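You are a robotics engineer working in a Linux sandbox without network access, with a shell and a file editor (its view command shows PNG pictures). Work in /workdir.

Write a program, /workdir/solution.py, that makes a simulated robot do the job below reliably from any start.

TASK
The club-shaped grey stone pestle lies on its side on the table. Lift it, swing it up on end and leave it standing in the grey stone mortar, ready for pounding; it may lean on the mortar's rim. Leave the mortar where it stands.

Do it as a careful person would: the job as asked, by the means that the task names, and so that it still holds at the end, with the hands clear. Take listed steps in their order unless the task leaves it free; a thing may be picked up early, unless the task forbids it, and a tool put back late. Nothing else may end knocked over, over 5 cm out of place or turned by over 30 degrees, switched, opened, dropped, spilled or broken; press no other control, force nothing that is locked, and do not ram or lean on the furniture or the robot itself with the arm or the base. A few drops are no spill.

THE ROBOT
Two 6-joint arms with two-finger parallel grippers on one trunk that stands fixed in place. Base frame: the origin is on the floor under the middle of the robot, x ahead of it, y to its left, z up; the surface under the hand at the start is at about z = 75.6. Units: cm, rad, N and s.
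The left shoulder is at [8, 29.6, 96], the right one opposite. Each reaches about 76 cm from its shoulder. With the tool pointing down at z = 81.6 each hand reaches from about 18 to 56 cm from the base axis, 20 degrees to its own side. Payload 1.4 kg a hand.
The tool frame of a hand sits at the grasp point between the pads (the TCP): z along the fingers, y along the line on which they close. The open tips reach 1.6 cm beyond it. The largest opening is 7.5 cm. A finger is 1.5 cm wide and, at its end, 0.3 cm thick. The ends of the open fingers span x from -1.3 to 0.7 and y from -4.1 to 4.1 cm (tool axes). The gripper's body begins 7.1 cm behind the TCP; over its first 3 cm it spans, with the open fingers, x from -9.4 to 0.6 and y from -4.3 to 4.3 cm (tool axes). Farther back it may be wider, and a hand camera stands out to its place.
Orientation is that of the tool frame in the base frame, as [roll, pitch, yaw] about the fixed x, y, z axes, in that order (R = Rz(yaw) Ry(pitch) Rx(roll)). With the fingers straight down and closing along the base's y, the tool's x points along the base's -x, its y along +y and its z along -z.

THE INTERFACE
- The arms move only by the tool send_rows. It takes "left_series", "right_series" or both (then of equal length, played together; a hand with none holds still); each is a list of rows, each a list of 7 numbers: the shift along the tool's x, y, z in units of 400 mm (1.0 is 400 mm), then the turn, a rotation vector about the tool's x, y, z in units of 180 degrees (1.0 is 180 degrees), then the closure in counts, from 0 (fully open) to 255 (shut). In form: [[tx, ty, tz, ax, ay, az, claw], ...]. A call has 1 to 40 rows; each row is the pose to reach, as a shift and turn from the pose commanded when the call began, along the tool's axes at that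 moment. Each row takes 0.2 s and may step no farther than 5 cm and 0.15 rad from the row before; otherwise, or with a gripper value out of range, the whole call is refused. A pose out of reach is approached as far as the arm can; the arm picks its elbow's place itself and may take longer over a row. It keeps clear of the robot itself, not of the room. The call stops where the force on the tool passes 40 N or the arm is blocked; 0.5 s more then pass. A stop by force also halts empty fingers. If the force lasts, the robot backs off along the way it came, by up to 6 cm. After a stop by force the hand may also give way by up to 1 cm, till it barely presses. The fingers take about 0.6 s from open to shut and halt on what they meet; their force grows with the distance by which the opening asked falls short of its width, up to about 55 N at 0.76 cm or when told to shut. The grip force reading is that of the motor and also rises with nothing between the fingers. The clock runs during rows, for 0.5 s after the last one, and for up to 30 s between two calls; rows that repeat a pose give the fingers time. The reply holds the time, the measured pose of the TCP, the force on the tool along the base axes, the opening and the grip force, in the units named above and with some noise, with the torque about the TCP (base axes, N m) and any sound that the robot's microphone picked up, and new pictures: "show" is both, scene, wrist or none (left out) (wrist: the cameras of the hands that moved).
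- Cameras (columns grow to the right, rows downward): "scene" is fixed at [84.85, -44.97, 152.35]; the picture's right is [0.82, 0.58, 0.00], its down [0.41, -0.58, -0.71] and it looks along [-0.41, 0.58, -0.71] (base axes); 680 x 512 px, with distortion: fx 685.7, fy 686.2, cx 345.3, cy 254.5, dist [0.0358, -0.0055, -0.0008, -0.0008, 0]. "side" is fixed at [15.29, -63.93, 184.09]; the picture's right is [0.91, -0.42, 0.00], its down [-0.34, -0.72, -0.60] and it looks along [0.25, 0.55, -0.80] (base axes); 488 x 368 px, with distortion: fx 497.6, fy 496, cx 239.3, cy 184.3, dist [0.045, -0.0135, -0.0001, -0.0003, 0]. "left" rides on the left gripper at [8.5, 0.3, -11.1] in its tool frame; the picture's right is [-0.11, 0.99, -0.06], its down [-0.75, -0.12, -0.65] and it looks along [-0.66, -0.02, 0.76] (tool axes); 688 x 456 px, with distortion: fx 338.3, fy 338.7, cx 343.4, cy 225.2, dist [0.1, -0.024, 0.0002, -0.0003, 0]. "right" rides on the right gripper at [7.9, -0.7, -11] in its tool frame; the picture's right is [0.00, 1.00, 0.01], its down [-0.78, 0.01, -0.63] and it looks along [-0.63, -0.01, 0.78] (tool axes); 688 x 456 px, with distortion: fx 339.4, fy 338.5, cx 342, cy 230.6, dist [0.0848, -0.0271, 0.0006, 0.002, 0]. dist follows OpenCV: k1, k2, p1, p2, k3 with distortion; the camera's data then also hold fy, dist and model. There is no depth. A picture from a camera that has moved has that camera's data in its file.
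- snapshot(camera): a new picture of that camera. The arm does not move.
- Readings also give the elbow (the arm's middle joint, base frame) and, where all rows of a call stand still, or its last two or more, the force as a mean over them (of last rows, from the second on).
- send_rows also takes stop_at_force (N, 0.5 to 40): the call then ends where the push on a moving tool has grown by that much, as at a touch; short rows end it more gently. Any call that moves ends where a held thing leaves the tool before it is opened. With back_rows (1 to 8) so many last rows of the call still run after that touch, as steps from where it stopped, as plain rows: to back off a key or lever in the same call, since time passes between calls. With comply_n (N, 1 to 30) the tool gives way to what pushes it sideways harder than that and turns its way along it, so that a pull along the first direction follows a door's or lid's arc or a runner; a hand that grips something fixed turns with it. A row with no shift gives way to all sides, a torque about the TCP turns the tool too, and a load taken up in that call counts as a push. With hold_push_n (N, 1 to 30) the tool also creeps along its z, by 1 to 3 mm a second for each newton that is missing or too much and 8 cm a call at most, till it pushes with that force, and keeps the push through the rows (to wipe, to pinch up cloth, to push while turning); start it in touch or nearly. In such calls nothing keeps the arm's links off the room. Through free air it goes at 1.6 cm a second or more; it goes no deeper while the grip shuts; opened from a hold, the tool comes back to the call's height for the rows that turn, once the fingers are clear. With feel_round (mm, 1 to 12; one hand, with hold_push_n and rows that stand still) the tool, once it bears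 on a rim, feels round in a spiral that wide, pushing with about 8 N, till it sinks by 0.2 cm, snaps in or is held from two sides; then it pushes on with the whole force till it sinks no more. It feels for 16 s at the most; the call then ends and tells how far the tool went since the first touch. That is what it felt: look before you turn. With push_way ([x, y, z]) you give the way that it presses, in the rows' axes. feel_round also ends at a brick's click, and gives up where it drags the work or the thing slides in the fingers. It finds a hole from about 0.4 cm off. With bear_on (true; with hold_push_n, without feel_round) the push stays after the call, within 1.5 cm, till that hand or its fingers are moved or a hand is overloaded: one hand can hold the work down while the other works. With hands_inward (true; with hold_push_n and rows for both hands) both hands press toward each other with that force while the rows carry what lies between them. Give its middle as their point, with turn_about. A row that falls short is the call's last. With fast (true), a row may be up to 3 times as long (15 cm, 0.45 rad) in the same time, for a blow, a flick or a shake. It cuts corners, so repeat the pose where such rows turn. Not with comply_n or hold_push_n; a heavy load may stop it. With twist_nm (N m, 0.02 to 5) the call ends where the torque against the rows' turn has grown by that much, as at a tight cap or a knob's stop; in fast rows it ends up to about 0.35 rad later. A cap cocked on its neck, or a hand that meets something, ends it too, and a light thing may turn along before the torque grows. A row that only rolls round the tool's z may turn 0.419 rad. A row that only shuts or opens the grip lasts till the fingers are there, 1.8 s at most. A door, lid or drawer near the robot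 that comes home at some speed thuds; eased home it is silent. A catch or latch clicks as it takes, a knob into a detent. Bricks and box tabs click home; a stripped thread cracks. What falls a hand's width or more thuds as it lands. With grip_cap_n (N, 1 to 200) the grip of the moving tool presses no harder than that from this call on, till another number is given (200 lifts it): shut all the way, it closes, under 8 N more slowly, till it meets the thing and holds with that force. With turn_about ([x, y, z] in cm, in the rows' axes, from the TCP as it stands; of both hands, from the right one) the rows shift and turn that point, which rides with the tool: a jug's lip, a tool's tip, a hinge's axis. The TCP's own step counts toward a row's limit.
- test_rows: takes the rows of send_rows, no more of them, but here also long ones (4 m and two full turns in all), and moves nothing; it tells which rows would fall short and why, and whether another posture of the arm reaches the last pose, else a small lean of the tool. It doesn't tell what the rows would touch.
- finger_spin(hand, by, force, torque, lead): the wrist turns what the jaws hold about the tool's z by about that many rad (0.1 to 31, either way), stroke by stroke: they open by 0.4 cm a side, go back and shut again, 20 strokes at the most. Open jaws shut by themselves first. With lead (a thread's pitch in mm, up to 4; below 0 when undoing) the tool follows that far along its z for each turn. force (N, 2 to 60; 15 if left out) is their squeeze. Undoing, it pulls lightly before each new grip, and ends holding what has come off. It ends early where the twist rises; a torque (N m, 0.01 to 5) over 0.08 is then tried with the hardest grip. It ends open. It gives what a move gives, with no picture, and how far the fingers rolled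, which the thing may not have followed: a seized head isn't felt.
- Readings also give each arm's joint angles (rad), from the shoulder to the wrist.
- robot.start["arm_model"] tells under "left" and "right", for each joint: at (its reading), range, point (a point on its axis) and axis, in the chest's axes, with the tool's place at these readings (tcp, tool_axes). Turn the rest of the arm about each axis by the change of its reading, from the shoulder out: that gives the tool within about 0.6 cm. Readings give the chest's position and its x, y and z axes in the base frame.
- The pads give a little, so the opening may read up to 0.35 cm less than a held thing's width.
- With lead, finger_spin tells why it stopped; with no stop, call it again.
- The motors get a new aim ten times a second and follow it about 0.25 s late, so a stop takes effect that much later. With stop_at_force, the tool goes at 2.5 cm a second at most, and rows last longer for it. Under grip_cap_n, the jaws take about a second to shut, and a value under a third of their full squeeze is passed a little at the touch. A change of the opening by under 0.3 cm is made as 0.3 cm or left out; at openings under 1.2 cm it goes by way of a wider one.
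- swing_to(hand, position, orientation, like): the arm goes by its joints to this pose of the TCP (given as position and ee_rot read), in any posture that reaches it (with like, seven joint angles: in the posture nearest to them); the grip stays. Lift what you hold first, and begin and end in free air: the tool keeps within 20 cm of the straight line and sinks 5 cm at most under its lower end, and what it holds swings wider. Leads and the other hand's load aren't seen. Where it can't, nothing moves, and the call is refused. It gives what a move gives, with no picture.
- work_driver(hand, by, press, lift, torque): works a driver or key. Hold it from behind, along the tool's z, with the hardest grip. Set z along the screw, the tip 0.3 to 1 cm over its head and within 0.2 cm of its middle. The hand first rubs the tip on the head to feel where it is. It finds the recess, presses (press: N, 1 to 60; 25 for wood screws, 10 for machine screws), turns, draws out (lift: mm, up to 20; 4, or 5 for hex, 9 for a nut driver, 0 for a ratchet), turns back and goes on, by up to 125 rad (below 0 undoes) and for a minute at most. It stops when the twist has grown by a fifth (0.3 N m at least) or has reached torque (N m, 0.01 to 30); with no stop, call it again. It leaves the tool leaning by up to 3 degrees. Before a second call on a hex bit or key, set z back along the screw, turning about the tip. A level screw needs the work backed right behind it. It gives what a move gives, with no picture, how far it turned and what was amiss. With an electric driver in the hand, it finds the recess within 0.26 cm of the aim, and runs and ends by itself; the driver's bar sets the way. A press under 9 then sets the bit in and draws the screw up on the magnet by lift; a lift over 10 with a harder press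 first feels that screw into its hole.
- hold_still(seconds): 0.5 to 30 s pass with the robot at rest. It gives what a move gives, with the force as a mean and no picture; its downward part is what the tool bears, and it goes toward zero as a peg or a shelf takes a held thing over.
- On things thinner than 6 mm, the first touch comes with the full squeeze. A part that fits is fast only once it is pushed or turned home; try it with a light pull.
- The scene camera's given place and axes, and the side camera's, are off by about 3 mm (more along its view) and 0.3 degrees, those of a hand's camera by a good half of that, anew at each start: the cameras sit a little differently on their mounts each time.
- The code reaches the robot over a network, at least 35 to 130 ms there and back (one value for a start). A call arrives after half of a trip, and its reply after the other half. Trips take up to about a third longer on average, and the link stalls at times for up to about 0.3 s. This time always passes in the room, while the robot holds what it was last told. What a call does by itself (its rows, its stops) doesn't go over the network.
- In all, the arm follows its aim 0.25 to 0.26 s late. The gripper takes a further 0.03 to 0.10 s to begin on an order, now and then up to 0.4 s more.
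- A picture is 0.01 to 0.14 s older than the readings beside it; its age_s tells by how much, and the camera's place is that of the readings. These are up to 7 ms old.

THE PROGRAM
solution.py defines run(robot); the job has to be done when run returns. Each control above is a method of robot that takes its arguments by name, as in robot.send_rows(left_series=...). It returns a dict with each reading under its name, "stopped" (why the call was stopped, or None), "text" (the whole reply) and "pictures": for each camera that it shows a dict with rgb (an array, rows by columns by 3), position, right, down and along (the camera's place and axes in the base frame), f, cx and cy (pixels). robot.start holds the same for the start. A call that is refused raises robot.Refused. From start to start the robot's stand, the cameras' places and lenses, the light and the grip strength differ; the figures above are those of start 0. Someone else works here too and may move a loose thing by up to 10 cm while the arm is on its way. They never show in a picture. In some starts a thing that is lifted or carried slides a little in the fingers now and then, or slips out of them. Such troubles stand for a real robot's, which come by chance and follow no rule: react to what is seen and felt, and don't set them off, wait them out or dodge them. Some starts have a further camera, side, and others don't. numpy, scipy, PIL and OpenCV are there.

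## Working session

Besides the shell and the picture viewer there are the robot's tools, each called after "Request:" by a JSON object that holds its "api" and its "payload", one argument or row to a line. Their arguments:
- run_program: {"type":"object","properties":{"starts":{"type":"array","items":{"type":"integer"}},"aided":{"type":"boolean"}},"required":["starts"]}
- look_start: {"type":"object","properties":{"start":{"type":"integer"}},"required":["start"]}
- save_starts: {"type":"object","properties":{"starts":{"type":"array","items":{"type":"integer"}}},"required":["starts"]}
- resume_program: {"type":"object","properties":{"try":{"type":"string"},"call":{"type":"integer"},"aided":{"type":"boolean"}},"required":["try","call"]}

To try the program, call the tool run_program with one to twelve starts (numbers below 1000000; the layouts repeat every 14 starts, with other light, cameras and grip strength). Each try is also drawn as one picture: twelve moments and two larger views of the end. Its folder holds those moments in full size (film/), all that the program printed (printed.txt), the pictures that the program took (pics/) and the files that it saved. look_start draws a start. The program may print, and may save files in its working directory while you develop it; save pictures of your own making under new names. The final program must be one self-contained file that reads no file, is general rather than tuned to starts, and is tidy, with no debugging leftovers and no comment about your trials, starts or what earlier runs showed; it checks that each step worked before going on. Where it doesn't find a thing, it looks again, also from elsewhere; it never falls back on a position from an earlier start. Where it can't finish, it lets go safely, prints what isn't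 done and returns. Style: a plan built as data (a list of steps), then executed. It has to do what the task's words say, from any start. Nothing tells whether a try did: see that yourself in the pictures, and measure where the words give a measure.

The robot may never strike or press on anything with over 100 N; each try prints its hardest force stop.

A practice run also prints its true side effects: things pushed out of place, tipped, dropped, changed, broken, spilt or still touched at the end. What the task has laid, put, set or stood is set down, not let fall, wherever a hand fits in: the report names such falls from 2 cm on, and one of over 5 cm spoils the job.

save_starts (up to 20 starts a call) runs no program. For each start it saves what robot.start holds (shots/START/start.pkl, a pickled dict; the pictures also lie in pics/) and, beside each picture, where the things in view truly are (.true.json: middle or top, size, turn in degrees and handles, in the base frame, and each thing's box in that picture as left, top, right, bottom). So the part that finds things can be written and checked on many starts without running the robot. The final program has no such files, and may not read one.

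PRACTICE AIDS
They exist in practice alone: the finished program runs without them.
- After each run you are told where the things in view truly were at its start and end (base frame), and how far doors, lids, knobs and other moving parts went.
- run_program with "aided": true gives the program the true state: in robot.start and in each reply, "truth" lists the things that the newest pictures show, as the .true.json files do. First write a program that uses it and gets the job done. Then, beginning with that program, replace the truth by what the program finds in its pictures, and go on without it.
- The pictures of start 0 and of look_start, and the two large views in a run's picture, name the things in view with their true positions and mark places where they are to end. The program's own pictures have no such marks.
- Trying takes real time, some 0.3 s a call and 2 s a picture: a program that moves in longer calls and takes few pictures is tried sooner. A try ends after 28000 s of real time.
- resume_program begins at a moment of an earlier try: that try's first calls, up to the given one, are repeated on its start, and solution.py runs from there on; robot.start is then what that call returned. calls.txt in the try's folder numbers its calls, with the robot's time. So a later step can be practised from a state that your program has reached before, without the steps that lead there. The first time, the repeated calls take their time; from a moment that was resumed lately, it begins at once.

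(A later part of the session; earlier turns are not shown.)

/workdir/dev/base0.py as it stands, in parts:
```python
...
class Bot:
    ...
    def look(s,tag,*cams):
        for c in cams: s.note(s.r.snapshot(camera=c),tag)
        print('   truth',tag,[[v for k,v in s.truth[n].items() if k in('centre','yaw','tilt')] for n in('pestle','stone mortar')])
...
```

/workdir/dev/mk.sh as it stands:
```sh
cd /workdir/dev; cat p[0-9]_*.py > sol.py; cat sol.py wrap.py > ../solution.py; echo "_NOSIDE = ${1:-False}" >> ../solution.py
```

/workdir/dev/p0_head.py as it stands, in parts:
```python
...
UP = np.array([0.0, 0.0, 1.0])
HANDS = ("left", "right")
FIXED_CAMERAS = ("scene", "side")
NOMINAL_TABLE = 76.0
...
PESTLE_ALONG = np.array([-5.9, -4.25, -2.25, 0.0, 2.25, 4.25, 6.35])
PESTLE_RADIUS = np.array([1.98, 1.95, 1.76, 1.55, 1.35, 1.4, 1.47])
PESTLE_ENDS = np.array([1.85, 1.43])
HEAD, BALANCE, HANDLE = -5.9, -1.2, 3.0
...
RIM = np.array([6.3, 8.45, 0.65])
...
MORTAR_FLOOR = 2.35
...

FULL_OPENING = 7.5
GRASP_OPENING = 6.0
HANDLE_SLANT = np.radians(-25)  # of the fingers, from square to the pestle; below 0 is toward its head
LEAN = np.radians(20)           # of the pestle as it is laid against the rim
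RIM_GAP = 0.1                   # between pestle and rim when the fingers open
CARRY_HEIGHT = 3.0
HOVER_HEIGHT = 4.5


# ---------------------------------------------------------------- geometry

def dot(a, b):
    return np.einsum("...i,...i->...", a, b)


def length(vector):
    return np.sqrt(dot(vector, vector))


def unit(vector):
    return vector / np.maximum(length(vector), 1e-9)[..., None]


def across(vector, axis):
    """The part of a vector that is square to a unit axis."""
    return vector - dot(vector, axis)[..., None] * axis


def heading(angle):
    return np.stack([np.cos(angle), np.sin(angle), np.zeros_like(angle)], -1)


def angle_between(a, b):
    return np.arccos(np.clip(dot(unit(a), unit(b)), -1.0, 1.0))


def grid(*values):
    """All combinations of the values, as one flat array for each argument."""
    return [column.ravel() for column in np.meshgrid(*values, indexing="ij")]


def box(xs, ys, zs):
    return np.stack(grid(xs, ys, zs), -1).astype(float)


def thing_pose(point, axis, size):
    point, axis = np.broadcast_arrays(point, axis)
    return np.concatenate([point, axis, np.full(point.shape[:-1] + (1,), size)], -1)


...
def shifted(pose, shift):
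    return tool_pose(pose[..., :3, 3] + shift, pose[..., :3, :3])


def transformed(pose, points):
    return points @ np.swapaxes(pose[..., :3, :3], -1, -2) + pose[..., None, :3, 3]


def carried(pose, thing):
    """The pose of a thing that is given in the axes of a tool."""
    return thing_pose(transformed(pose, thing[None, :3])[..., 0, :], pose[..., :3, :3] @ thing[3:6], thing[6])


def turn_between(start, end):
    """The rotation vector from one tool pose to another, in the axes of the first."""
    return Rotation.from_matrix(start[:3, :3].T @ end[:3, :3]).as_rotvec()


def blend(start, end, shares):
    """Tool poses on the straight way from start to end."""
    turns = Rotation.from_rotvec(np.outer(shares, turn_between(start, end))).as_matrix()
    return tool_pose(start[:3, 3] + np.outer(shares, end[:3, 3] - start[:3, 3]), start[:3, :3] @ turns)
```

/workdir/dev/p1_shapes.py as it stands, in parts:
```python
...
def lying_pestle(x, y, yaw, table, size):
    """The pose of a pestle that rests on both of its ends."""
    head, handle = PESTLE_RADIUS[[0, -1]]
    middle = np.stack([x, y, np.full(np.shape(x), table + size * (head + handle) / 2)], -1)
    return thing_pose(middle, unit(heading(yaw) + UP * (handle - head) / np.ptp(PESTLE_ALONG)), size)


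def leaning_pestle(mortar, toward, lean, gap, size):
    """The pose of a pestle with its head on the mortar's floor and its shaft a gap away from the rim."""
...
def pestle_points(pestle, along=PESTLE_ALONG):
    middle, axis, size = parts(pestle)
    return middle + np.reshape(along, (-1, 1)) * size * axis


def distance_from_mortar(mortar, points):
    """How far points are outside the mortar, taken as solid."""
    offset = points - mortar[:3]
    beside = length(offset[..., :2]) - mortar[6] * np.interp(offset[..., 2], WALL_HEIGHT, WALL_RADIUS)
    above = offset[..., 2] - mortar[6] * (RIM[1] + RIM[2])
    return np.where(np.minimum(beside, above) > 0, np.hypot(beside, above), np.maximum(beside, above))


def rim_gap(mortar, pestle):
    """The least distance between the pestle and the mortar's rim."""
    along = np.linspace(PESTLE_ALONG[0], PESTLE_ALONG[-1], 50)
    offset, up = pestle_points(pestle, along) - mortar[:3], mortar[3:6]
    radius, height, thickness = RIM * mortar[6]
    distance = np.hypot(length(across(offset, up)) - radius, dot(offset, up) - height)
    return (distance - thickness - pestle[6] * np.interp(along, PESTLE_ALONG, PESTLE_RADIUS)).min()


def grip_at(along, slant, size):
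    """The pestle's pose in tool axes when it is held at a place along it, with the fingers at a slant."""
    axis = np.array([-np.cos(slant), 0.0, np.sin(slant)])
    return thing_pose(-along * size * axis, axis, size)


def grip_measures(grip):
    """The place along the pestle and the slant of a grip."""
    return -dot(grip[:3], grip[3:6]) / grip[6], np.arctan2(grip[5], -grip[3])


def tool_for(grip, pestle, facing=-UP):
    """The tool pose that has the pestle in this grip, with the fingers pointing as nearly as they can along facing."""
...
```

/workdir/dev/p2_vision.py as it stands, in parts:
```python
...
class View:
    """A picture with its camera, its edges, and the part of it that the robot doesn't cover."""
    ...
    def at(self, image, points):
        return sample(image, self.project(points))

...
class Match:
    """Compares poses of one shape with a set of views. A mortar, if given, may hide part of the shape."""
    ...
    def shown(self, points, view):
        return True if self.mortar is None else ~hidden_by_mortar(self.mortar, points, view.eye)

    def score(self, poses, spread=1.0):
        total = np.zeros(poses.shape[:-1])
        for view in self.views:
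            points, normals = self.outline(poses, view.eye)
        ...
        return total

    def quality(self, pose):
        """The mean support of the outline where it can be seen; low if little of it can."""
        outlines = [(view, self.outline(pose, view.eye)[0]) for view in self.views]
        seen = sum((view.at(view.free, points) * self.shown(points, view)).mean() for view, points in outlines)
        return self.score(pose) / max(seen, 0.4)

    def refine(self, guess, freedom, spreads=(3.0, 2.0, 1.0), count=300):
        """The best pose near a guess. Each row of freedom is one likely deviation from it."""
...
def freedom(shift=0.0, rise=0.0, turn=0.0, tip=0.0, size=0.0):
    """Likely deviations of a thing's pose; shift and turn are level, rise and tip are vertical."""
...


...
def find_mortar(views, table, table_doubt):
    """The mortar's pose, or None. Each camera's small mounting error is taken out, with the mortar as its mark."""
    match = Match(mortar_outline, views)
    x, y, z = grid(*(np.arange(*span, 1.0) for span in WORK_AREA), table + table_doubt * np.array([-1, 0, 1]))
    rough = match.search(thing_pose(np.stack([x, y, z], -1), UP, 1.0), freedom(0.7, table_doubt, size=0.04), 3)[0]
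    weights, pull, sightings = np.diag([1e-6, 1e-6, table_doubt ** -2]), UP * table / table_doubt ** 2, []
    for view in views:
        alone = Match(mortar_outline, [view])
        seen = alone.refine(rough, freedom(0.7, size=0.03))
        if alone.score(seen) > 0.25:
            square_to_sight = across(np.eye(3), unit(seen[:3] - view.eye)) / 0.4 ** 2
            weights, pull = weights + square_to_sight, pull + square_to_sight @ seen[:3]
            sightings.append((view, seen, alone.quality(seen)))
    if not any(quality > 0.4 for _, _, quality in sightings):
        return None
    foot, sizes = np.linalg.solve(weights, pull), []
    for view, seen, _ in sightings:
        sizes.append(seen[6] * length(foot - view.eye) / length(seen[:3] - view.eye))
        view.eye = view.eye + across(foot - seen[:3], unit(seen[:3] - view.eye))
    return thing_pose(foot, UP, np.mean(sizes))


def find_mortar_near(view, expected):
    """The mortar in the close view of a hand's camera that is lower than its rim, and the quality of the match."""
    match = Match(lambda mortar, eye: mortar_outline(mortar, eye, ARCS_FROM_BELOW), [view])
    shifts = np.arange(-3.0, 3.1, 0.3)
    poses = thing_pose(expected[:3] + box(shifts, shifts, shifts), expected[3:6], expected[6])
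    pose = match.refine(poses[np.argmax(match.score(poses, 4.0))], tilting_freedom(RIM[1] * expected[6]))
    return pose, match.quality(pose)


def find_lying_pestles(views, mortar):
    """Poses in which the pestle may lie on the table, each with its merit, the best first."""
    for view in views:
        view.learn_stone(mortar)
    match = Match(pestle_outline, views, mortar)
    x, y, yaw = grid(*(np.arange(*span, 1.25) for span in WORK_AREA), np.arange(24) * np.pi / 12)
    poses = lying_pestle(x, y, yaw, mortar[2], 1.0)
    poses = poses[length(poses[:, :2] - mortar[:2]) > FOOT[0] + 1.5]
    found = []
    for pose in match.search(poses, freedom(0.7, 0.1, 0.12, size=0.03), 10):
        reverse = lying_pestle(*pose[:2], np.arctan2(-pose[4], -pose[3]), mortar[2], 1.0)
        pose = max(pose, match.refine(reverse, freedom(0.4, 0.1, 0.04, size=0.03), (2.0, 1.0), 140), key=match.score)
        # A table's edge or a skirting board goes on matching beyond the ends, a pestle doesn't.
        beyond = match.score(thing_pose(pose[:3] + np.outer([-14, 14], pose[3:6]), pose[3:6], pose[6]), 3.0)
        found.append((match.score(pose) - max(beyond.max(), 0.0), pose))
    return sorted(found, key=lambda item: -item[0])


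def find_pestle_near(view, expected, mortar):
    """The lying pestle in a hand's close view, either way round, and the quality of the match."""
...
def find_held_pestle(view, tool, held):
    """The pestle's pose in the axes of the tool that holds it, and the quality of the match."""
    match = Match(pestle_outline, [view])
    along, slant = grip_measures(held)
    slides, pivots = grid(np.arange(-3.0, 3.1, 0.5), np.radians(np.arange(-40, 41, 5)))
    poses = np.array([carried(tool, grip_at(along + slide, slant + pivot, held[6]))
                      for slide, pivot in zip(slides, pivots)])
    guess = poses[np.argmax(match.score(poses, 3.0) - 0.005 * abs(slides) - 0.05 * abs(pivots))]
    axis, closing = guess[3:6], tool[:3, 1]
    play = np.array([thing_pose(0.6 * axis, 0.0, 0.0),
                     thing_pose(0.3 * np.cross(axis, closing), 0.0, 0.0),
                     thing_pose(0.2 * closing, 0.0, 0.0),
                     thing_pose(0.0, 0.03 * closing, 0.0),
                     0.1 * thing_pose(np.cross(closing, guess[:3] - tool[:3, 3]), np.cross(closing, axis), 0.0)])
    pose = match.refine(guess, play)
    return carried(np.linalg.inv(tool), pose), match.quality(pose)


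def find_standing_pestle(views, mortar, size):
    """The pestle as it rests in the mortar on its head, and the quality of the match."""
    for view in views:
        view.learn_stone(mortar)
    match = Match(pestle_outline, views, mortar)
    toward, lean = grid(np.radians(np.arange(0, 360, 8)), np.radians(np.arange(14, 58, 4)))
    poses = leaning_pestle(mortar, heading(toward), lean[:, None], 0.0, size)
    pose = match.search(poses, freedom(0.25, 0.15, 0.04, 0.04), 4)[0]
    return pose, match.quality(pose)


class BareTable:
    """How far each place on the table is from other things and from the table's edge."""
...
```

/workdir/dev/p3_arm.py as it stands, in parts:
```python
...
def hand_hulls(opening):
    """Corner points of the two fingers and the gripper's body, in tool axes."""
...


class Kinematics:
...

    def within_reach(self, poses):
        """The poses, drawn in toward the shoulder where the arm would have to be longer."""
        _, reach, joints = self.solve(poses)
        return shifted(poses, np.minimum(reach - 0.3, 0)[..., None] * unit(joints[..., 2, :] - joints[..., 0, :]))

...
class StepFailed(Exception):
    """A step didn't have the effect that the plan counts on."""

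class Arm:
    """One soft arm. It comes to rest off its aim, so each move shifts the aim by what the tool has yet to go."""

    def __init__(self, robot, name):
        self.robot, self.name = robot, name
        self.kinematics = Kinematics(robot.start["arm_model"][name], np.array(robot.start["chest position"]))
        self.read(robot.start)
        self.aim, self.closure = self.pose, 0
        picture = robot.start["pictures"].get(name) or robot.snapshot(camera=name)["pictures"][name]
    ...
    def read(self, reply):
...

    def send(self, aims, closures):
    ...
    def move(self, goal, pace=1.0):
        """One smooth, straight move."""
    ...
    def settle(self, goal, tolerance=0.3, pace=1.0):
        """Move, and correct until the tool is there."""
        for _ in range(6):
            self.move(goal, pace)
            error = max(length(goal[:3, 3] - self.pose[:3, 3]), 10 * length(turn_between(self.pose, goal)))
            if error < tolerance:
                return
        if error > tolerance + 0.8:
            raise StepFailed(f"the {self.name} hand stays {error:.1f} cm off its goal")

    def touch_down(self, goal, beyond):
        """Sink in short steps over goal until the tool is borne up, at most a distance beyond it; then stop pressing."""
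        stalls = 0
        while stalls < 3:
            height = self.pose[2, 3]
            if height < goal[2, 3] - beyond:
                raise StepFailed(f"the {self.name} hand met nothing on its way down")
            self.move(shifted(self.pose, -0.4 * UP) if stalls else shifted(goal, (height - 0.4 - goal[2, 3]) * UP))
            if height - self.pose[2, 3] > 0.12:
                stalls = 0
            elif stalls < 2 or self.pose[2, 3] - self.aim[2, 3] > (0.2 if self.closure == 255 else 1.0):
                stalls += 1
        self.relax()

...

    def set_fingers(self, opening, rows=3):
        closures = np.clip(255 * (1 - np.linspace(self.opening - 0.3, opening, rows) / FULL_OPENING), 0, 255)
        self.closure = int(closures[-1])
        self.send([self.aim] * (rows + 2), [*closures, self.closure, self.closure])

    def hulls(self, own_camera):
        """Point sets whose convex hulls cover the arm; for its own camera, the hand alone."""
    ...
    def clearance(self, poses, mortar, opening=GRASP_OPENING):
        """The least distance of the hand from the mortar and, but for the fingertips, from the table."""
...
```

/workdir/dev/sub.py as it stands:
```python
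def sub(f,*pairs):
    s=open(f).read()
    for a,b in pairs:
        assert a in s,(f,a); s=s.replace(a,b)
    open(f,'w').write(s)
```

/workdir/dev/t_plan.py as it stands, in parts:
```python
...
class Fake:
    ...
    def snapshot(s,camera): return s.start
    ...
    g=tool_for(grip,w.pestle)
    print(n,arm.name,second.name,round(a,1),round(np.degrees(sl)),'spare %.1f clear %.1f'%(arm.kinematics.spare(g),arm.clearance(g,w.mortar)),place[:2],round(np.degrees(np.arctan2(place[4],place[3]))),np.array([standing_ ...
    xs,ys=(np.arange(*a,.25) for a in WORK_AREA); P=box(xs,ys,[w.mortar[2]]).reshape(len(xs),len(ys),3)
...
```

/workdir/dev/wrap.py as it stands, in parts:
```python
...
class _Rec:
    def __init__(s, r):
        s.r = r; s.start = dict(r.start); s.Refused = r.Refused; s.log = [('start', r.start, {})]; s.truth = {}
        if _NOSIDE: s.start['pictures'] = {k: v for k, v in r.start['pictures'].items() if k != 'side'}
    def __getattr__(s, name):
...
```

View /workdir/dev/a.png

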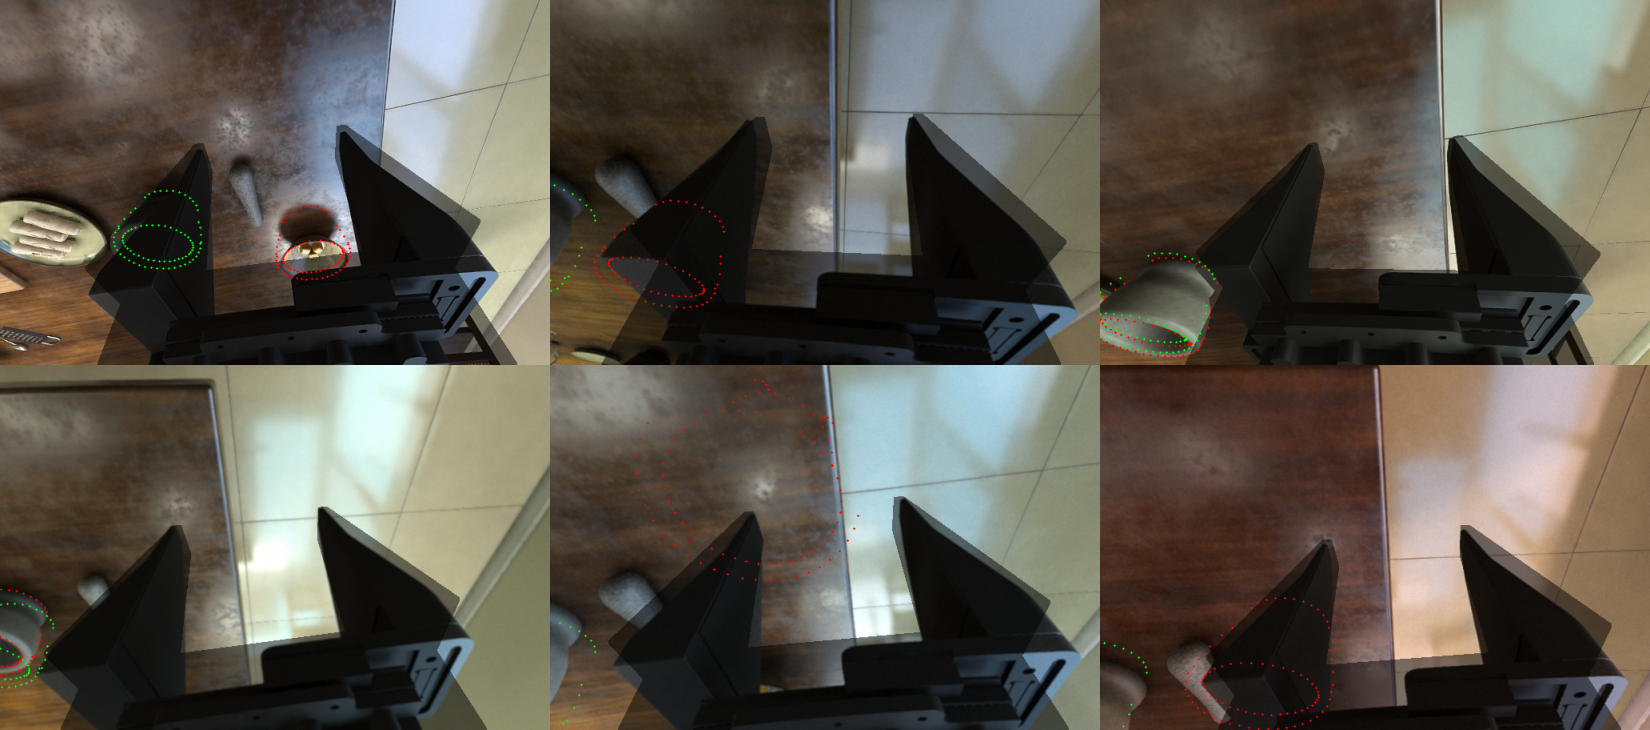

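```bash
cd /workdir/dev; export OMP_NUM_THREADS=1 OPENBLAS_NUM_THREADS=1; cat > e.py <<'E'
from sub import sub
s=open('p0_head.py').read()
a=s.index('FULL_OPENING = '); b=s.index('# ---------------------------------------------------------------- geometry')
s=s[:a]+'''FULL_OPENING = 7.5
GRASP_OPENING = 6.0
EMPTY_OPENING = 1.5             # fingers that shut farther hold no pestle
HANDLE_SLANT = np.radians(-25)  # of the fingers, from square to the pestle; below 0 is toward its head
ENTRY_LEAN, ENTRY_GAP = np.radians(17), 2.0  # of the pestle, and between it and the rim, as it is lowered
REST_LEAN, REST_GAP = np.radians(20), 0.15   # the same as the fingers open
MOST_LEAN = np.radians(40)      # of a pestle that counts as standing
CARRY_HEIGHT = 3.0
HOVER_HEIGHT = 4.5
LEVEL_HAND_ERROR = 3.5          # how much lower than it reads a loaded, level hand may be

# Qualities of a match between a shape and the pictures: beyond doubt, good enough to act on, worth a closer look.
SURE, FAIR, FAINT = 0.55, 0.42, 0.3
ROUNDS = 8


'''+s[b:]
open('p0_head.py','w').write(s)

sub('p1_shapes.py',('''def grip_at(along, slant, size):
    """The pestle's pose in tool axes when it is held at a place along it, with the fingers at a slant."""
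    axis = np.array([-np.cos(slant), 0.0, np.sin(slant)])
    return thing_pose(-along * size * axis, axis, size)
''','''def grip_at(along, slant, size, depth=0.0):
    """The pestle's pose in tool axes when it is held at a place along it, with the fingers at a slant."""
    axis = np.stack([-np.cos(slant), np.zeros_like(slant), np.sin(slant)], -1)
    outward = np.cross([0.0, 1.0, 0.0], axis)
    return thing_pose(np.expand_dims(depth, -1) * outward - np.expand_dims(along, -1) * size * axis, axis, size)
'''),
('''def rim_gap(''','''def lean_of(pestle):
    return angle_between(pestle[3:6], UP)


def head_of(pestle):
    return pestle_points(pestle, HEAD)[..., 0, :]


def in_mortar(mortar, pestle):
    return length(head_of(pestle)[:2] - mortar[:2]) < RIM[0] - RIM[2]


def rim_gap('''))

sub('p2_vision.py',('''    slides, pivots = grid(np.arange(-3.0, 3.1, 0.5), np.radians(np.arange(-40, 41, 5)))
    poses = np.array([carried(tool, grip_at(along + slide, slant + pivot, held[6]))
                      for slide, pivot in zip(slides, pivots)])
    guess = poses[np.argmax(match.score(poses, 3.0) - 0.005 * abs(slides) - 0.05 * abs(pivots))]
''','''    slides, pivots, depths = grid(np.arange(-3.0, 3.1, 0.5), np.radians(np.arange(-40, 41, 5)), [-0.8, 0.0, 0.8])
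    poses = np.array([carried(tool, grip) for grip in grip_at(along + slides, slant + pivots, held[6], depths)])
    guess = poses[np.argmax(match.score(poses, 3.0) - 0.005 * abs(slides) - 0.05 * abs(pivots) - 0.02 * abs(depths))]
'''),('quality > 0.4 for','quality > FAIR for'))

s=open('p3_arm.py').read()
a=s.index('    def touch_down'); b=s.index('    def set_fingers')
s=s[:a]+'''    def touch_down(self, goal, beyond, press=0.2):
        """Sink in short steps over goal, at most a distance beyond it, until the tool is borne up and stays put
        with its aim a distance press below it. Then stop pressing."""
        stalls = 0
        while stalls < 3:
            height = self.pose[2, 3]
            if height < goal[2, 3] - beyond:
                raise StepFailed(f"the {self.name} hand met nothing on its way down")
            if stalls == 0:
                self.move(shifted(goal, (height - 0.4 - goal[2, 3]) * UP))
            elif stalls == 1:
                self.move(shifted(self.pose, -0.4 * UP))
            else:
                self.relax(max(press, height - self.aim[2, 3] + 0.4))
            stalls = stalls + 1 if height - self.pose[2, 3] < 0.12 else 0
        self.relax()

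    def relax(self, press=0.0):
        """Bring the aim to where the tool is, or a little below, so that it doesn't spring when the fingers open."""
        end = shifted(self.pose, -press * UP)
        rows = 3 + int(length(end[:3, 3] - self.aim[:3, 3]) / 0.25)
        self.send(blend(self.aim, end, np.linspace(0, 1, rows + 1)[1:]), [self.closure] * rows)

'''+s[b:]
s=s.replace('''class Arm:''','''class Misjudged(StepFailed):
    """A close look shows that the pestle lies otherwise than the plan has it."""


class Arm:''')
open('p3_arm.py','w').write(s)
E
python e.py
cat > p4_job.py <<'E'
# ---------------------------------------------------------------- what the robot knows

class World:
    """The arms, and the mortar and the pestle as they were last seen or felt."""

    def __init__(self, robot):
        self.robot = robot
        self.arms = [Arm(robot, name) for name in HANDS]
        self.cameras = [name for name in FIXED_CAMERAS if name in robot.start["pictures"]]
        self.table, self.table_doubt = NOMINAL_TABLE, 0.7
        self.mortar = self.pestle = self.bare_table = None
        self.holder = self.grip = None
        self.way_back = []     # tool poses that the held pestle has passed since it left the table
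        self.false_leads = []  # places where a close look showed no pestle

    def view(self, camera, grain=1.0):
        picture = self.robot.snapshot(camera=camera)["pictures"][camera]
        return View(picture, [hull for arm in self.arms for hull in arm.hulls(camera == arm.name)], grain)

    def close_view(self, arm):
        return self.view(arm.name, 1.6)

    def fixed_views(self):
        return [self.view(camera) for camera in self.cameras]

    def toward_mortar(self, arm):
        return unit(across(self.mortar[:3] - arm.kinematics.base, UP))


# ---------------------------------------------------------------- choosing grips, places and ways

def shortfall(value, wanted):
    return np.maximum(wanted - value, 0.0)


def cost_of(strain):
    """A strain is zero where there is reach and room to spare, and over one where a move can't be made."""
    return 25 * strain ** 2 + np.where(strain > 1, np.inf, 0)


def hand_down(position, yaw, slant=0.0):
    return tool_for(grip_at(0.0, slant, 1.0), thing_pose(position, heading(yaw), 1.0))


def look_pose(grasp):
    """Where the hand's camera has the whole pestle in view before a grasp."""
    return shifted(grasp, 7.5 * UP + 4.0 * unit(across(grasp[..., :3, 0], UP)))


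def grasp_strain(world, arm, grasp):
    spare = np.minimum(arm.kinematics.spare(grasp), arm.kinematics.spare(shifted(grasp, HOVER_HEIGHT * UP)))
    room = np.minimum(*(arm.clearance(shifted(grasp, rise * UP), world.mortar) for rise in (0.0, HOVER_HEIGHT)))
    return np.maximum(shortfall(spare, 2.5) / 2.0, shortfall(room, 2.5) / 2.4)


def entry_tool(world, arm, grip, rise):
    """The tool pose that has the pestle on end, leaning a little toward the arm, a rise over the mortar's floor."""
    facing = world.toward_mortar(arm)
    pestle = leaning_pestle(world.mortar, -facing, ENTRY_LEAN, ENTRY_GAP, grip[6])
    return shifted(tool_for(grip, pestle, facing), rise * UP)


def over_mortar(world, arm, grip):
    depth = (RIM[1] + RIM[2] - MORTAR_FLOOR) * world.mortar[6]
    return entry_tool(world, arm, grip, depth + LEVEL_HAND_ERROR + 2.0)


def standing_strain(world, arm, grip):
    poses = np.array([over_mortar(world, arm, grip), entry_tool(world, arm, grip, 0.0)])
    return max(shortfall(arm.kinematics.spare(poses).min(), 3.0) / 2.7,
               shortfall(arm.clearance(poses, world.mortar).min(), 1.5) / 1.4)


def choose_swing(world, arm, grip, start):
    """Tool poses that turn the pestle on end about its head, which drifts to where there is room; and their strain."""
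    shares = np.array([0.25, 0.5, 0.75, 1.0])
    turned = blend(start, entry_tool(world, arm, grip, 0.0), shares)
    drifts = box(np.arange(-12.0, 13.0, 2.0), np.arange(-12.0, 13.0, 2.0), [0.0])
    heads = head_of(carried(start, grip)) + drifts[:, None] * shares[:, None]
    heads[..., 2] = world.table + PESTLE_RADIUS[0] + CARRY_HEIGHT + shares * (LEVEL_HAND_ERROR - 1.0)
    swings = shifted(turned, heads - head_of(carried(turned, grip)))
    room = np.minimum(arm.clearance(swings, world.mortar), pestle_room(world.mortar, carried(swings, grip)))
    strain = np.maximum(shortfall(arm.kinematics.spare(swings), 3.0) / 2.7, shortfall(room, 4.5) / 3.0).max(-1)
    best = np.argmin(cost_of(strain) + 0.5 * length(drifts))
    return swings[best], strain[best]


def handle_strain(world, arm, pestle):
    """The strain of taking the pestle by its handle where it lies, and standing it in the mortar."""
    grip = grip_at(HANDLE, HANDLE_SLANT, pestle[6])
    grasp = tool_for(grip, pestle)
    return max(grasp_strain(world, arm, grasp), standing_strain(world, arm, grip),
               choose_swing(world, arm, grip, grasp)[1])


def choose_fetch(world):
    """How to lay the pestle down so that its handle can be gripped: arm, grip, place, and the arm that goes on."""
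    pestle, size = world.pestle, world.pestle[6]
    handle = grip_at(HANDLE, HANDLE_SLANT, size)
    x, y, yaw = grid(np.arange(34.0, 62.0, 1.5), np.arange(-33.0, 34.0, 1.5), np.radians(np.arange(0, 360, 10)))
    places = lying_pestle(x, y, yaw, world.mortar[2], size)
    place_cost = (length(places[:, :2] - pestle[:2]) + 3 * angle_between(places[:, 3:6], pestle[3:6])
                  + 3 * shortfall(world.bare_table.room(pestle_points(places)).min(-1), 11.0)
                  + 3 * shortfall(pestle_room(world.mortar, places), 7.0))
    go_on = {arm: 3 * cost_of(grasp_strain(world, arm, tool_for(handle, places)))
             + cost_of(standing_strain(world, arm, handle)) for arm in world.arms}
    options = []
    for arm in world.arms:
        for square in (0.0, np.pi):
            along, slant = grid(np.arange(-6.2, 6.0, 0.5), np.radians(np.arange(-46, 47, 2)))
            grips = grip_at(along, square + slant, size)
            grasps = np.array([tool_for(grip, pestle) for grip in grips])
            grip_cost = (cost_of(grasp_strain(world, arm, grasps)) + 2 * abs(along - BALANCE) + 4 * abs(slant)
                         + 2 * shortfall(world.bare_table.room(grasps[:, :3, 3]), 8.0))
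            grip = grips[np.argmin(grip_cost)]
            lay_cost = grip_cost.min() + place_cost + cost_of(grasp_strain(world, arm, tool_for(grip, places)))
            for second in world.arms:
                cost = lay_cost + go_on[second] + 5 * (second is not arm)
                options += [(cost[i] + cost_of(handle_strain(world, second, places[i])), arm, grip, places[i], second)
                            for i in np.argsort(cost)[:10]]
    cost, *choice = min(options, key=lambda option: option[0])
    if not np.isfinite(cost):
        raise StepFailed("the pestle or the mortar is out of reach")
    return choice


def travel(world, arm, goal, tolerance=0.8, pace=1.0):
    """Go to goal by the simplest way that stays within reach and clear of the mortar and the table."""
    def raised(pose):
        return arm.kinematics.within_reach(shifted(pose, shortfall(pose[2, 3], world.table + 15.0) * UP))

    def margin(way):
        poses = np.concatenate([blend(a, b, np.linspace(0, 1, 20)) for a, b in zip([arm.pose] + way, way)])
        room = np.full(len(poses), np.inf)
        if world.mortar is not None:
            room = arm.clearance(poses, world.mortar, arm.opening)
            if world.holder is arm:
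                room = np.minimum(room, pestle_room(world.mortar, carried(poses, world.grip)))
        return min(arm.kinematics.spare(poses).min(), room.min() - min(2.0, room[0], room[-1]) + 0.3, 0.0)

    middle = (arm.pose[:3, 3] + goal[:3, 3]) / 2
    out = across(middle - arm.kinematics.base, UP)
    easy = hand_down(middle - unit(out) * shortfall(40.0, length(out)), np.arctan2(out[1], out[0]))
    ways = [[goal], [easy, goal], [raised(arm.pose), goal], [raised(goal), goal],
            [raised(arm.pose), raised(goal), goal], [raised(arm.pose), raised(easy), raised(goal), goal]]
    for pose in max(ways, key=margin):
        arm.settle(pose, tolerance if pose is goal else 1.5, pace)


# ---------------------------------------------------------------- steps: looking

def rise(world, arm, height):
    """Raise the hand straight up, unless it is about that high over the table already."""
    missing = world.table + height - arm.pose[2, 3]
    if missing > 2.0:
        arm.settle(arm.kinematics.within_reach(shifted(arm.pose, missing * UP)), 1.8, 0.5)


def park(world, arm):
    """Draw the hand back beside the trunk, where it hides nothing."""
    home = hand_down(arm.kinematics.base * [1, 1.05, 1] + [16.0, 0.0, -1.0], 0.0)
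    if length(arm.pose[:3, 3] - home[:3, 3]) > 3.0:
        rise(world, arm, 13.0)
        travel(world, arm, home, 2.0)


def lookout_views(world, arm):
    """The table as a hand's camera sees it from high up at its own side."""
    side = np.sign(arm.kinematics.base[1])
    travel(world, arm, hand_down(np.array([34.0, 24.0 * side, world.table + 32.0]), -0.65 * side, 0.45), 2.0)
    view = world.view(arm.name)
    park(world, arm)
    return [view]


def pestle_sightings(world, views):
    """Where the pestle may be, in the mortar or on the table: pairs of quality and pose."""
    pose, quality = find_standing_pestle(views, world.mortar)
    if quality > SURE:
        return [(quality, pose)]
    return [(merit * 0.6 ** sum(length(pose[:2] - place) < 3.0 for place in world.false_leads), pose)
            for merit, pose in [(quality, pose)] + find_lying_pestles(views, world.mortar)]


def survey(world):
    """Find both things with the fixed cameras and, while in doubt, with each hand's camera as well."""
    world.mortar = world.pestle = None
    sightings, all_views = [(0.0, None)], []
    for arm in [None] + world.arms:
        views = lookout_views(world, arm) if arm else world.fixed_views()
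        mortar = find_mortar(views, world.table, world.table_doubt)
        if world.mortar is None:
            world.mortar = mortar
        elif mortar is not None:
            views[0].eye += world.mortar[:3] - mortar[:3]
        all_views.append(views)
        if world.mortar is not None:
            sightings += pestle_sightings(world, views)
        quality, pestle = max(sightings, key=lambda sighting: sighting[0])
        print("survey", arm and arm.name, mortar, quality, pestle)  #D
        if quality > SURE:
            break
    if quality < FAINT:
        raise StepFailed(f"the {'mortar' if world.mortar is None else 'pestle'} isn't in sight")
    world.pestle = pestle
    world.bare_table = BareTable(all_views[0], world.mortar, pestle)


def sight_mortar(world):
    """Follow the mortar if it has been moved. While the arm hides it, it is taken to stand where it stood."""
    views = world.fixed_views()
    match = Match(mortar_outline, views)
    mortar = find_mortar(views, world.table, world.table_doubt)
    print("mortar", mortar, match.share_seen(world.mortar), match.quality(match.refine(world.mortar, freedom(0.3))), mortar is not None and match.quality(mortar))  #D
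    if mortar is not None and (length(mortar[:2] - world.mortar[:2]) < 2.0 or match.quality(mortar) > SURE):
        world.mortar = mortar
    elif match.share_seen(world.mortar) > 0.6:
        raise StepFailed("the mortar is no longer where it stood")


def sight_grasp(world, arm, grip):
    """The grasp on the pestle as the hand's own camera sees it now."""
    expected = world.pestle
    pestle, quality = find_pestle_near(world.close_view(arm), expected, world.mortar)
    print("sight", pestle, quality)  #D
    if quality < FAIR:
        world.false_leads.append(expected[:2])
        raise StepFailed("the pestle doesn't lie where it was seen")
    world.pestle = lying_pestle(*pestle[:2], np.arctan2(pestle[4], pestle[3]), world.mortar[2], expected[6])
    grasp = tool_for(grip, world.pestle)
    if dot(pestle[3:6], expected[3:6]) < 0 or grasp_strain(world, arm, grasp) > 1.05:
        raise Misjudged("the planned grip doesn't suit the way the pestle lies")
    return grasp


def check_hold(world, arm):
    """See that the pestle is still in the fingers, and how it sits there now."""
    if arm.opening < EMPTY_OPENING:
        raise StepFailed("the pestle has left the fingers")
    grip, quality = find_held_pestle(world.close_view(arm), arm.pose, world.grip)
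    print("hold", grip, np.array(grip_measures(grip)), quality)  #D
    if quality > FAIR:
        world.grip = grip


def check_standing(world):
    world.robot.hold_still(seconds=2.0)
    survey(world)
    if not stands(world):
        raise StepFailed("the pestle doesn't stand in the mortar")


def stands(world):
    return world.pestle is not None and in_mortar(world.mortar, world.pestle) and lean_of(world.pestle) < MOST_LEAN


# ---------------------------------------------------------------- steps: on the table

def reach(world, arm, grip):
    rise(world, arm, 8.0)
    travel(world, arm, arm.kinematics.within_reach(look_pose(tool_for(grip, world.pestle))))
    sight_mortar(world)
    arm.settle(shifted(sight_grasp(world, arm, grip), HOVER_HEIGHT * UP), 0.5, 0.6)


def take(world, arm, grip):
    """Sink the open fingers astride the pestle until they feel the table, and shut them."""
    arm.set_fingers(GRASP_OPENING)
    grasp = sight_grasp(world, arm, grip)
    if length(grasp[:2, 3] - arm.pose[:2, 3]) > 0.8:
        arm.settle(shifted(grasp, HOVER_HEIGHT * UP), 0.5)
    arm.move(shifted(grasp, (0.8 + world.table_doubt) * UP), 0.4)
    arm.touch_down(grasp, 2.5, 1.0)
    felt = transformed(arm.pose, np.concatenate(hand_hulls(arm.opening)))[:, 2].min()
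    print("felt", felt)  #D
    if felt > world.mortar[2] + 1.2 + world.table_doubt:
        raise StepFailed("the fingers met something above the table")
    world.table = world.mortar[2] = felt
    world.table_doubt = 0.3
    arm.set_fingers(0.0, 6)
    thickness = 2 * grip[6] * np.interp(grip_measures(grip)[0], PESTLE_ALONG, PESTLE_RADIUS)
    if abs(arm.opening - thickness) > 0.7:
        raise StepFailed(f"the fingers shut to {arm.opening:.1f} cm where the pestle is {thickness:.1f} cm thick")
    world.holder, world.grip, world.way_back = arm, grip, []


def lift(world, arm):
    arm.settle(arm.kinematics.within_reach(shifted(arm.pose, (CARRY_HEIGHT + 0.5) * UP), 1.5), 1.2, 0.5)
    check_hold(world, arm)


def carry(world, arm, place):
    travel(world, arm, shifted(tool_for(world.grip, place), CARRY_HEIGHT * UP), 0.8, 0.7)
    check_hold(world, arm)


def lay_down(world, arm, place):
    goal = tool_for(world.grip, place)
    arm.move(shifted(goal, 1.2 * UP), 0.4)
    arm.touch_down(goal, 3.0)
    world.pestle = place


def let_go(world, arm, opening):
    arm.set_fingers(opening, 10)
    world.holder = world.grip = None
    if arm.opening < opening - 1.0:
        raise StepFailed("the fingers didn't open")


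def retrace(world, arm):
    """Take the pestle back the way it came, to just over where it lay."""
    while len(world.way_back) > 1:
        travel(world, arm, world.way_back[-1], 1.5, 0.7)
        world.way_back.pop()
    check_hold(world, arm)


# ---------------------------------------------------------------- steps: into the mortar

def swing_up(world, arm):
    swing, strain = choose_swing(world, arm, world.grip, arm.pose)
    if strain > 1:
        raise StepFailed("there is no room to swing the pestle up")
    for pose in swing:
        arm.settle(pose, 1.5, 0.8)
    check_hold(world, arm)


def entry_approach(world, arm):
    """The tool pose over the mortar, for where it stands and how the pestle sits in the fingers now."""
    sight_mortar(world)
    if standing_strain(world, arm, world.grip) > 1.2:
        raise StepFailed("the pestle can't be stood in the mortar with this grip")
    return arm.kinematics.within_reach(over_mortar(world, arm, world.grip))


def raise_over_rim(world, arm):
    goal = over_mortar(world, arm, world.grip)
    arm.settle(shifted(goal, across(arm.pose[:3, 3] - goal[:3, 3], UP)), 1.0, 0.7)
    check_hold(world, arm)


def bring_over(world, arm):
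    arm.settle(entry_approach(world, arm), 0.5, 0.7)
    check_hold(world, arm)


def lower_in(world, arm):
    arm.settle(entry_approach(world, arm), 0.5)
    arm.move(entry_tool(world, arm, world.grip, LEVEL_HAND_ERROR), 0.4)
    arm.touch_down(entry_tool(world, arm, world.grip, 0.0), LEVEL_HAND_ERROR + 1.0)


def lean_on_rim(world, arm):
    """Ease the pestle across the mortar's floor until the hand's camera shows its shaft all but touching the rim."""
    facing, mortar = world.toward_mortar(arm), world.mortar
    for moves in range(6):
        pestle = carried(arm.pose, world.grip)
        seen, quality = find_mortar_near(world.close_view(arm), mortar, pestle)
        mortar = seen if quality > FAIR else mortar
        resting = leaning_pestle(mortar, -facing, REST_LEAN, REST_GAP, pestle[6])
        over_floor = dot(head_of(pestle) - head_of(resting), mortar[3:6])
        print("rim", seen - world.mortar, np.array([quality, rim_gap(mortar, pestle), np.degrees(angle_between(pestle[3:6], mortar[3:6])), np.degrees(angle_between(pestle[3:6], resting[3:6])), over_floor]))  #D
        if abs(over_floor) > (1.5 if quality > FAIR else LEVEL_HAND_ERROR):
            raise StepFailed("the pestle's head isn't on the mortar's floor")
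        if moves and rim_gap(mortar, pestle) < REST_GAP + 0.1 + 0.1 * moves:
            return
        arm.move(shifted(tool_for(world.grip, resting, facing), over_floor * UP), 0.3)
        arm.relax()
    raise StepFailed("the pestle stays away from the rim")


def back_off(world, arm):
    """Draw the open fingers back from around the handle, the way they point."""
    arm.settle(shifted(arm.pose, -9.0 * unit(across(arm.pose[:3, 2], UP)) + 3.0 * UP), 2.0, 0.5)


# ---------------------------------------------------------------- plans

Step = namedtuple("Step", "name action arguments")


def set_down_steps(arm, place):
    return [Step("lay the pestle down", lay_down, (arm, place)),
            Step("let go", let_go, (arm, GRASP_OPENING))]


def pick_up_steps(world, arm, grip):
    return [Step("draw the other hand back", park, (other,)) for other in world.arms if other is not arm] + [
        Step("reach over the pestle", reach, (arm, grip)),
        Step("grip the pestle", take, (arm, grip)),
        Step("lift the pestle", lift, (arm,))]


def clearing_plan(world):
    """Steps that leave both hands empty and out of the way."""
    plan, holder = [], world.holder
    if holder and holder.opening > EMPTY_OPENING:
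        plan += [Step("take the pestle back", retrace, (holder,))] + set_down_steps(holder, world.pestle)
    else:
        plan += [Step("open the fingers", let_go, (arm, GRASP_OPENING))
                 for arm in world.arms if arm.opening < GRASP_OPENING - 1.0]
    return plan + [Step("draw the hand back", park, (arm,)) for arm in world.arms]


def job_plan(world):
    """Steps that take the pestle from where it lies into the mortar."""
    if in_mortar(world.mortar, world.pestle):
        raise StepFailed("the pestle has slumped in the mortar")
    plan = []
    arm = min(world.arms, key=lambda arm: handle_strain(world, arm, world.pestle))
    if handle_strain(world, arm, world.pestle) > 0.6:
        fetcher, grip, place, arm = choose_fetch(world)
        print("fetch", fetcher.name, np.array(grip_measures(grip)), place, arm.name)  #D
        plan += pick_up_steps(world, fetcher, grip)
        plan += [Step("carry the pestle nearer", carry, (fetcher, place))] + set_down_steps(fetcher, place)
    return plan + pick_up_steps(world, arm, grip_at(HANDLE, HANDLE_SLANT, world.pestle[6])) + [
        Step("swing the pestle up on end", swing_up, (arm,)),
        Step("raise it above the rim", raise_over_rim, (arm,)),
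        Step("bring it over the mortar", bring_over, (arm,)),
        Step("lower it to the mortar's floor", lower_in, (arm,)),
        Step("lean it on the rim", lean_on_rim, (arm,)),
        Step("let go", let_go, (arm, FULL_OPENING)),
        Step("back off", back_off, (arm,)),
        Step("draw the hand back", park, (arm,)),
        Step("see that the pestle stands", check_standing, ())]


def execute(world, plan):
    for step in plan:
        print(step.name)
        step.action(world, *step.arguments)
        if world.holder:
            world.way_back.append(world.holder.pose)


def run(robot):
    world, failure = World(robot), None
    for _ in range(ROUNDS):
        try:
            if not isinstance(failure, Misjudged):
                execute(world, clearing_plan(world) + [Step("find the mortar and the pestle", survey, ())])
            if not stands(world):
                execute(world, job_plan(world))
            print(f"Done: the pestle stands in the mortar and leans by {np.degrees(lean_of(world.pestle)):.0f} degrees.")
            return
        except (StepFailed, robot.Refused) as error:
            failure = error
            print(f"That didn't work: {failure}")
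    print(f"Not done: the pestle isn't seen standing in the mortar ({failure}).")
    for step in clearing_plan(world):
        try:
            execute(world, [step])
        except (StepFailed, robot.Refused) as error:
            print(f"That didn't work: {error}")
E
cat > e.py <<'E'
from sub import sub
sub('p1_shapes.py',('def lean_of(','''def pestle_room(mortar, pestle):
    return (distance_from_mortar(mortar, pestle_points(pestle)) - PESTLE_RADIUS).min(-1)


def lean_of('''))
sub('p3_arm.py',('def within_reach(self, poses):','def within_reach(self, poses, margin=0.3):'),
('return shifted(poses, np.minimum(reach - 0.3, 0)[..., None] * unit(joints[..., 2, :] - joints[..., 0, :]))','return shifted(poses, np.minimum(reach - margin, 0)[..., None] * unit(joints[..., 2, :] - joints[..., 0, :]))'),
('rows = 3 + int(length(end[:3, 3] - self.aim[:3, 3]) / 0.25)','rows = 3 + int(distance_between(self.aim, end) / 0.25)'),
('error = max(length(goal[:3, 3] - self.pose[:3, 3]), 10 * length(turn_between(self.pose, goal)))','error = distance_between(self.pose, goal)'))
sub('p0_head.py',('def blend(','''def distance_between(start, end):
    """How far apart two tool poses are; a tenth of a rad counts as 1 cm."""
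    return max(length(end[:3, 3] - start[:3, 3]), 10 * length(turn_between(start, end)))


def blend('''))
sub('p2_vision.py',('''    def quality(self, pose):
        """The mean support of the outline where it can be seen; low if little of it can."""
        outlines = [(view, self.outline(pose, view.eye)[0]) for view in self.views]
        seen = sum((view.at(view.free, points) * self.shown(points, view)).mean() for view, points in outlines)
        return self.score(pose) / max(seen, 0.4)
''','''    def share_seen(self, pose):
        """The share of the outline that can be seen, summed over the views."""
        outlines = [(view, self.outline(pose, view.eye)[0]) for view in self.views]
        return sum((view.at(view.free, points) * self.shown(points, view)).mean() for view, points in outlines)

    def quality(self, pose):
        """The mean support of the outline where it can be seen; low if little of it can."""
        return self.score(pose) / max(self.share_seen(pose), 0.4)
'''),
('''def find_mortar_near(view, expected):
    """The mortar in the close view of a hand's camera that is lower than its rim, and the quality of the match."""
''','''def find_mortar_near(view, expected, pestle):
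    """The mortar under the pestle's head, as a hand's camera below its rim sees it, and the quality of the match."""
'''),
('''    poses = thing_pose(expected[:3] + box(shifts, shifts, shifts), expected[3:6], expected[6])
''','''    foot = np.r_[expected[:2], head_of(pestle)[2] - PESTLE_ENDS[0] - MORTAR_FLOOR]
    poses = thing_pose(foot + box(shifts, shifts, shifts), expected[3:6], expected[6])
'''),
('def find_standing_pestle(views, mortar, size):','def find_standing_pestle(views, mortar):'),
('lean[:, None], 0.0, size)','lean[:, None], 0.0, 1.0)'),('freedom(0.25, 0.15, 0.04, 0.04), 4)','freedom(0.25, 0.15, 0.04, 0.04, 0.02), 4)'),
('''        found.append((match.score(pose) - max(beyond.max(), 0.0), pose))
    return sorted(found, key=lambda item: -item[0])''','''        found.append(((match.score(pose) - max(beyond.max(), 0.0)) / len(views), pose))
    return found'''),
('each with its merit, the best first.','each with the quality of its match.'))
sub('wrap.py',("r.start['pictures'].items() if k != 'side'}","r.start['pictures'].items() if k != 'side'}"))
sub('t_plan.py',("np.array([standing_strain(w,k,h) for k in w.arms])","np.array([standing_strain(w,k,h) for k in w.arms]+[handle_strain(w,second,place),handle_strain(w,second,w.pestle)])"))
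E
python e.py; sh mk.sh; python t_plan.py
```

```text
0 left left -1.2 18 spare 3.5 clear 4.0 [52.  19.5] 80 [0.   0.   0.   9.67] 1.5
1 left left -1.2 34 spare 3.5 clear 2.5 [49.  10.5] 70 [ 0.    0.    0.   12.28] 1.3
2 left left -1.2 40 spare 3.3 clear 2.8 [49.  13.5] 70 [ 0.    0.    0.   13.86] 1.4
3 left left -1.2 44 spare 3.1 clear 2.5 [43.  3.] 50 [ 0.    0.    0.   14.35] 1.4
4 left left -1.2 34 spare 3.4 clear 2.8 [41.5 13.5] 60 [ 0.    0.    0.   12.32] 1.3
5 left left -1.2 44 spare 3.0 clear 2.3 [47.5  9. ] 60 [ 0.    0.    0.1  14.83] 1.4
6 left left -1.2 28 spare 3.1 clear 3.7 [53.5 18. ] 80 [ 0.    0.    0.07 12.01] 1.4
7 left left -1.2 36 spare 3.6 clear 3.8 [52. 18.] 80 [ 0.    0.    0.   12.78] 1.3
8 left left -1.2 32 spare 3.5 clear 4.7 [53.5 24. ] -100 [ 0.    0.    0.   12.43] 1.3
9 left left -1.2 36 spare 3.5 clear 3.2 [50.5 12. ] 70 [ 0.    0.    0.   13.14] 1.3
10 left left -1.2 30 spare 3.5 clear 2.5 [50.5 10.5] 70 [ 0.    0.    0.04 11.94] 1.4
11 left left -1.2 42 spare 2.9 clear 2.3 [50.5 13.5] 70 [ 0.    0.    0.   14.24] 1.4
12 left left -1.2 36 spare 3.7 clear 4.0 [50.5 13.5] 70 [ 0.    0.    0.   13.24] 1.4
13 left left -1.2 38 spare 3.6 clear 3.7 [50.5 13.5] 70 [ 0.    0.    0.   13.63] 1.4
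3.053691842406494
```

```bash
cd /workdir/dev; python - <<'E'
from sub import sub
sub('p4_job.py',('''        plan += [Step("open the fingers", let_go, (arm, GRASP_OPENING))
                 for arm in world.arms if arm.opening < GRASP_OPENING - 1.0]''','''        plan += [Step("open the fingers", let_go, (arm, GRASP_OPENING)) for arm in world.arms if arm.closure == SHUT]'''))
sub('p3_arm.py',('np.clip(255 * (1 - np.linspace(self.opening - 0.3, opening, rows) / FULL_OPENING), 0, 255)','np.clip(SHUT * (1 - np.linspace(self.opening - 0.3, opening, rows) / FULL_OPENING), 0, SHUT)'))
sub('p0_head.py',('FULL_OPENING = 7.5\n','SHUT = 255\nFULL_OPENING = 7.5\n'))
E
sh mk.sh
cat > sum.sh <<'E'
for d in /workdir/runs/$1_*; do echo "== $(basename $d)"; grep -E "${2:-^(That|Done|Not done|Traceback|rim|.*Error)}" $d/out.txt | cut -c1-170; grep -E "^      T" $d/out.txt | tail -1; done
E
```

```text
(no output)
```

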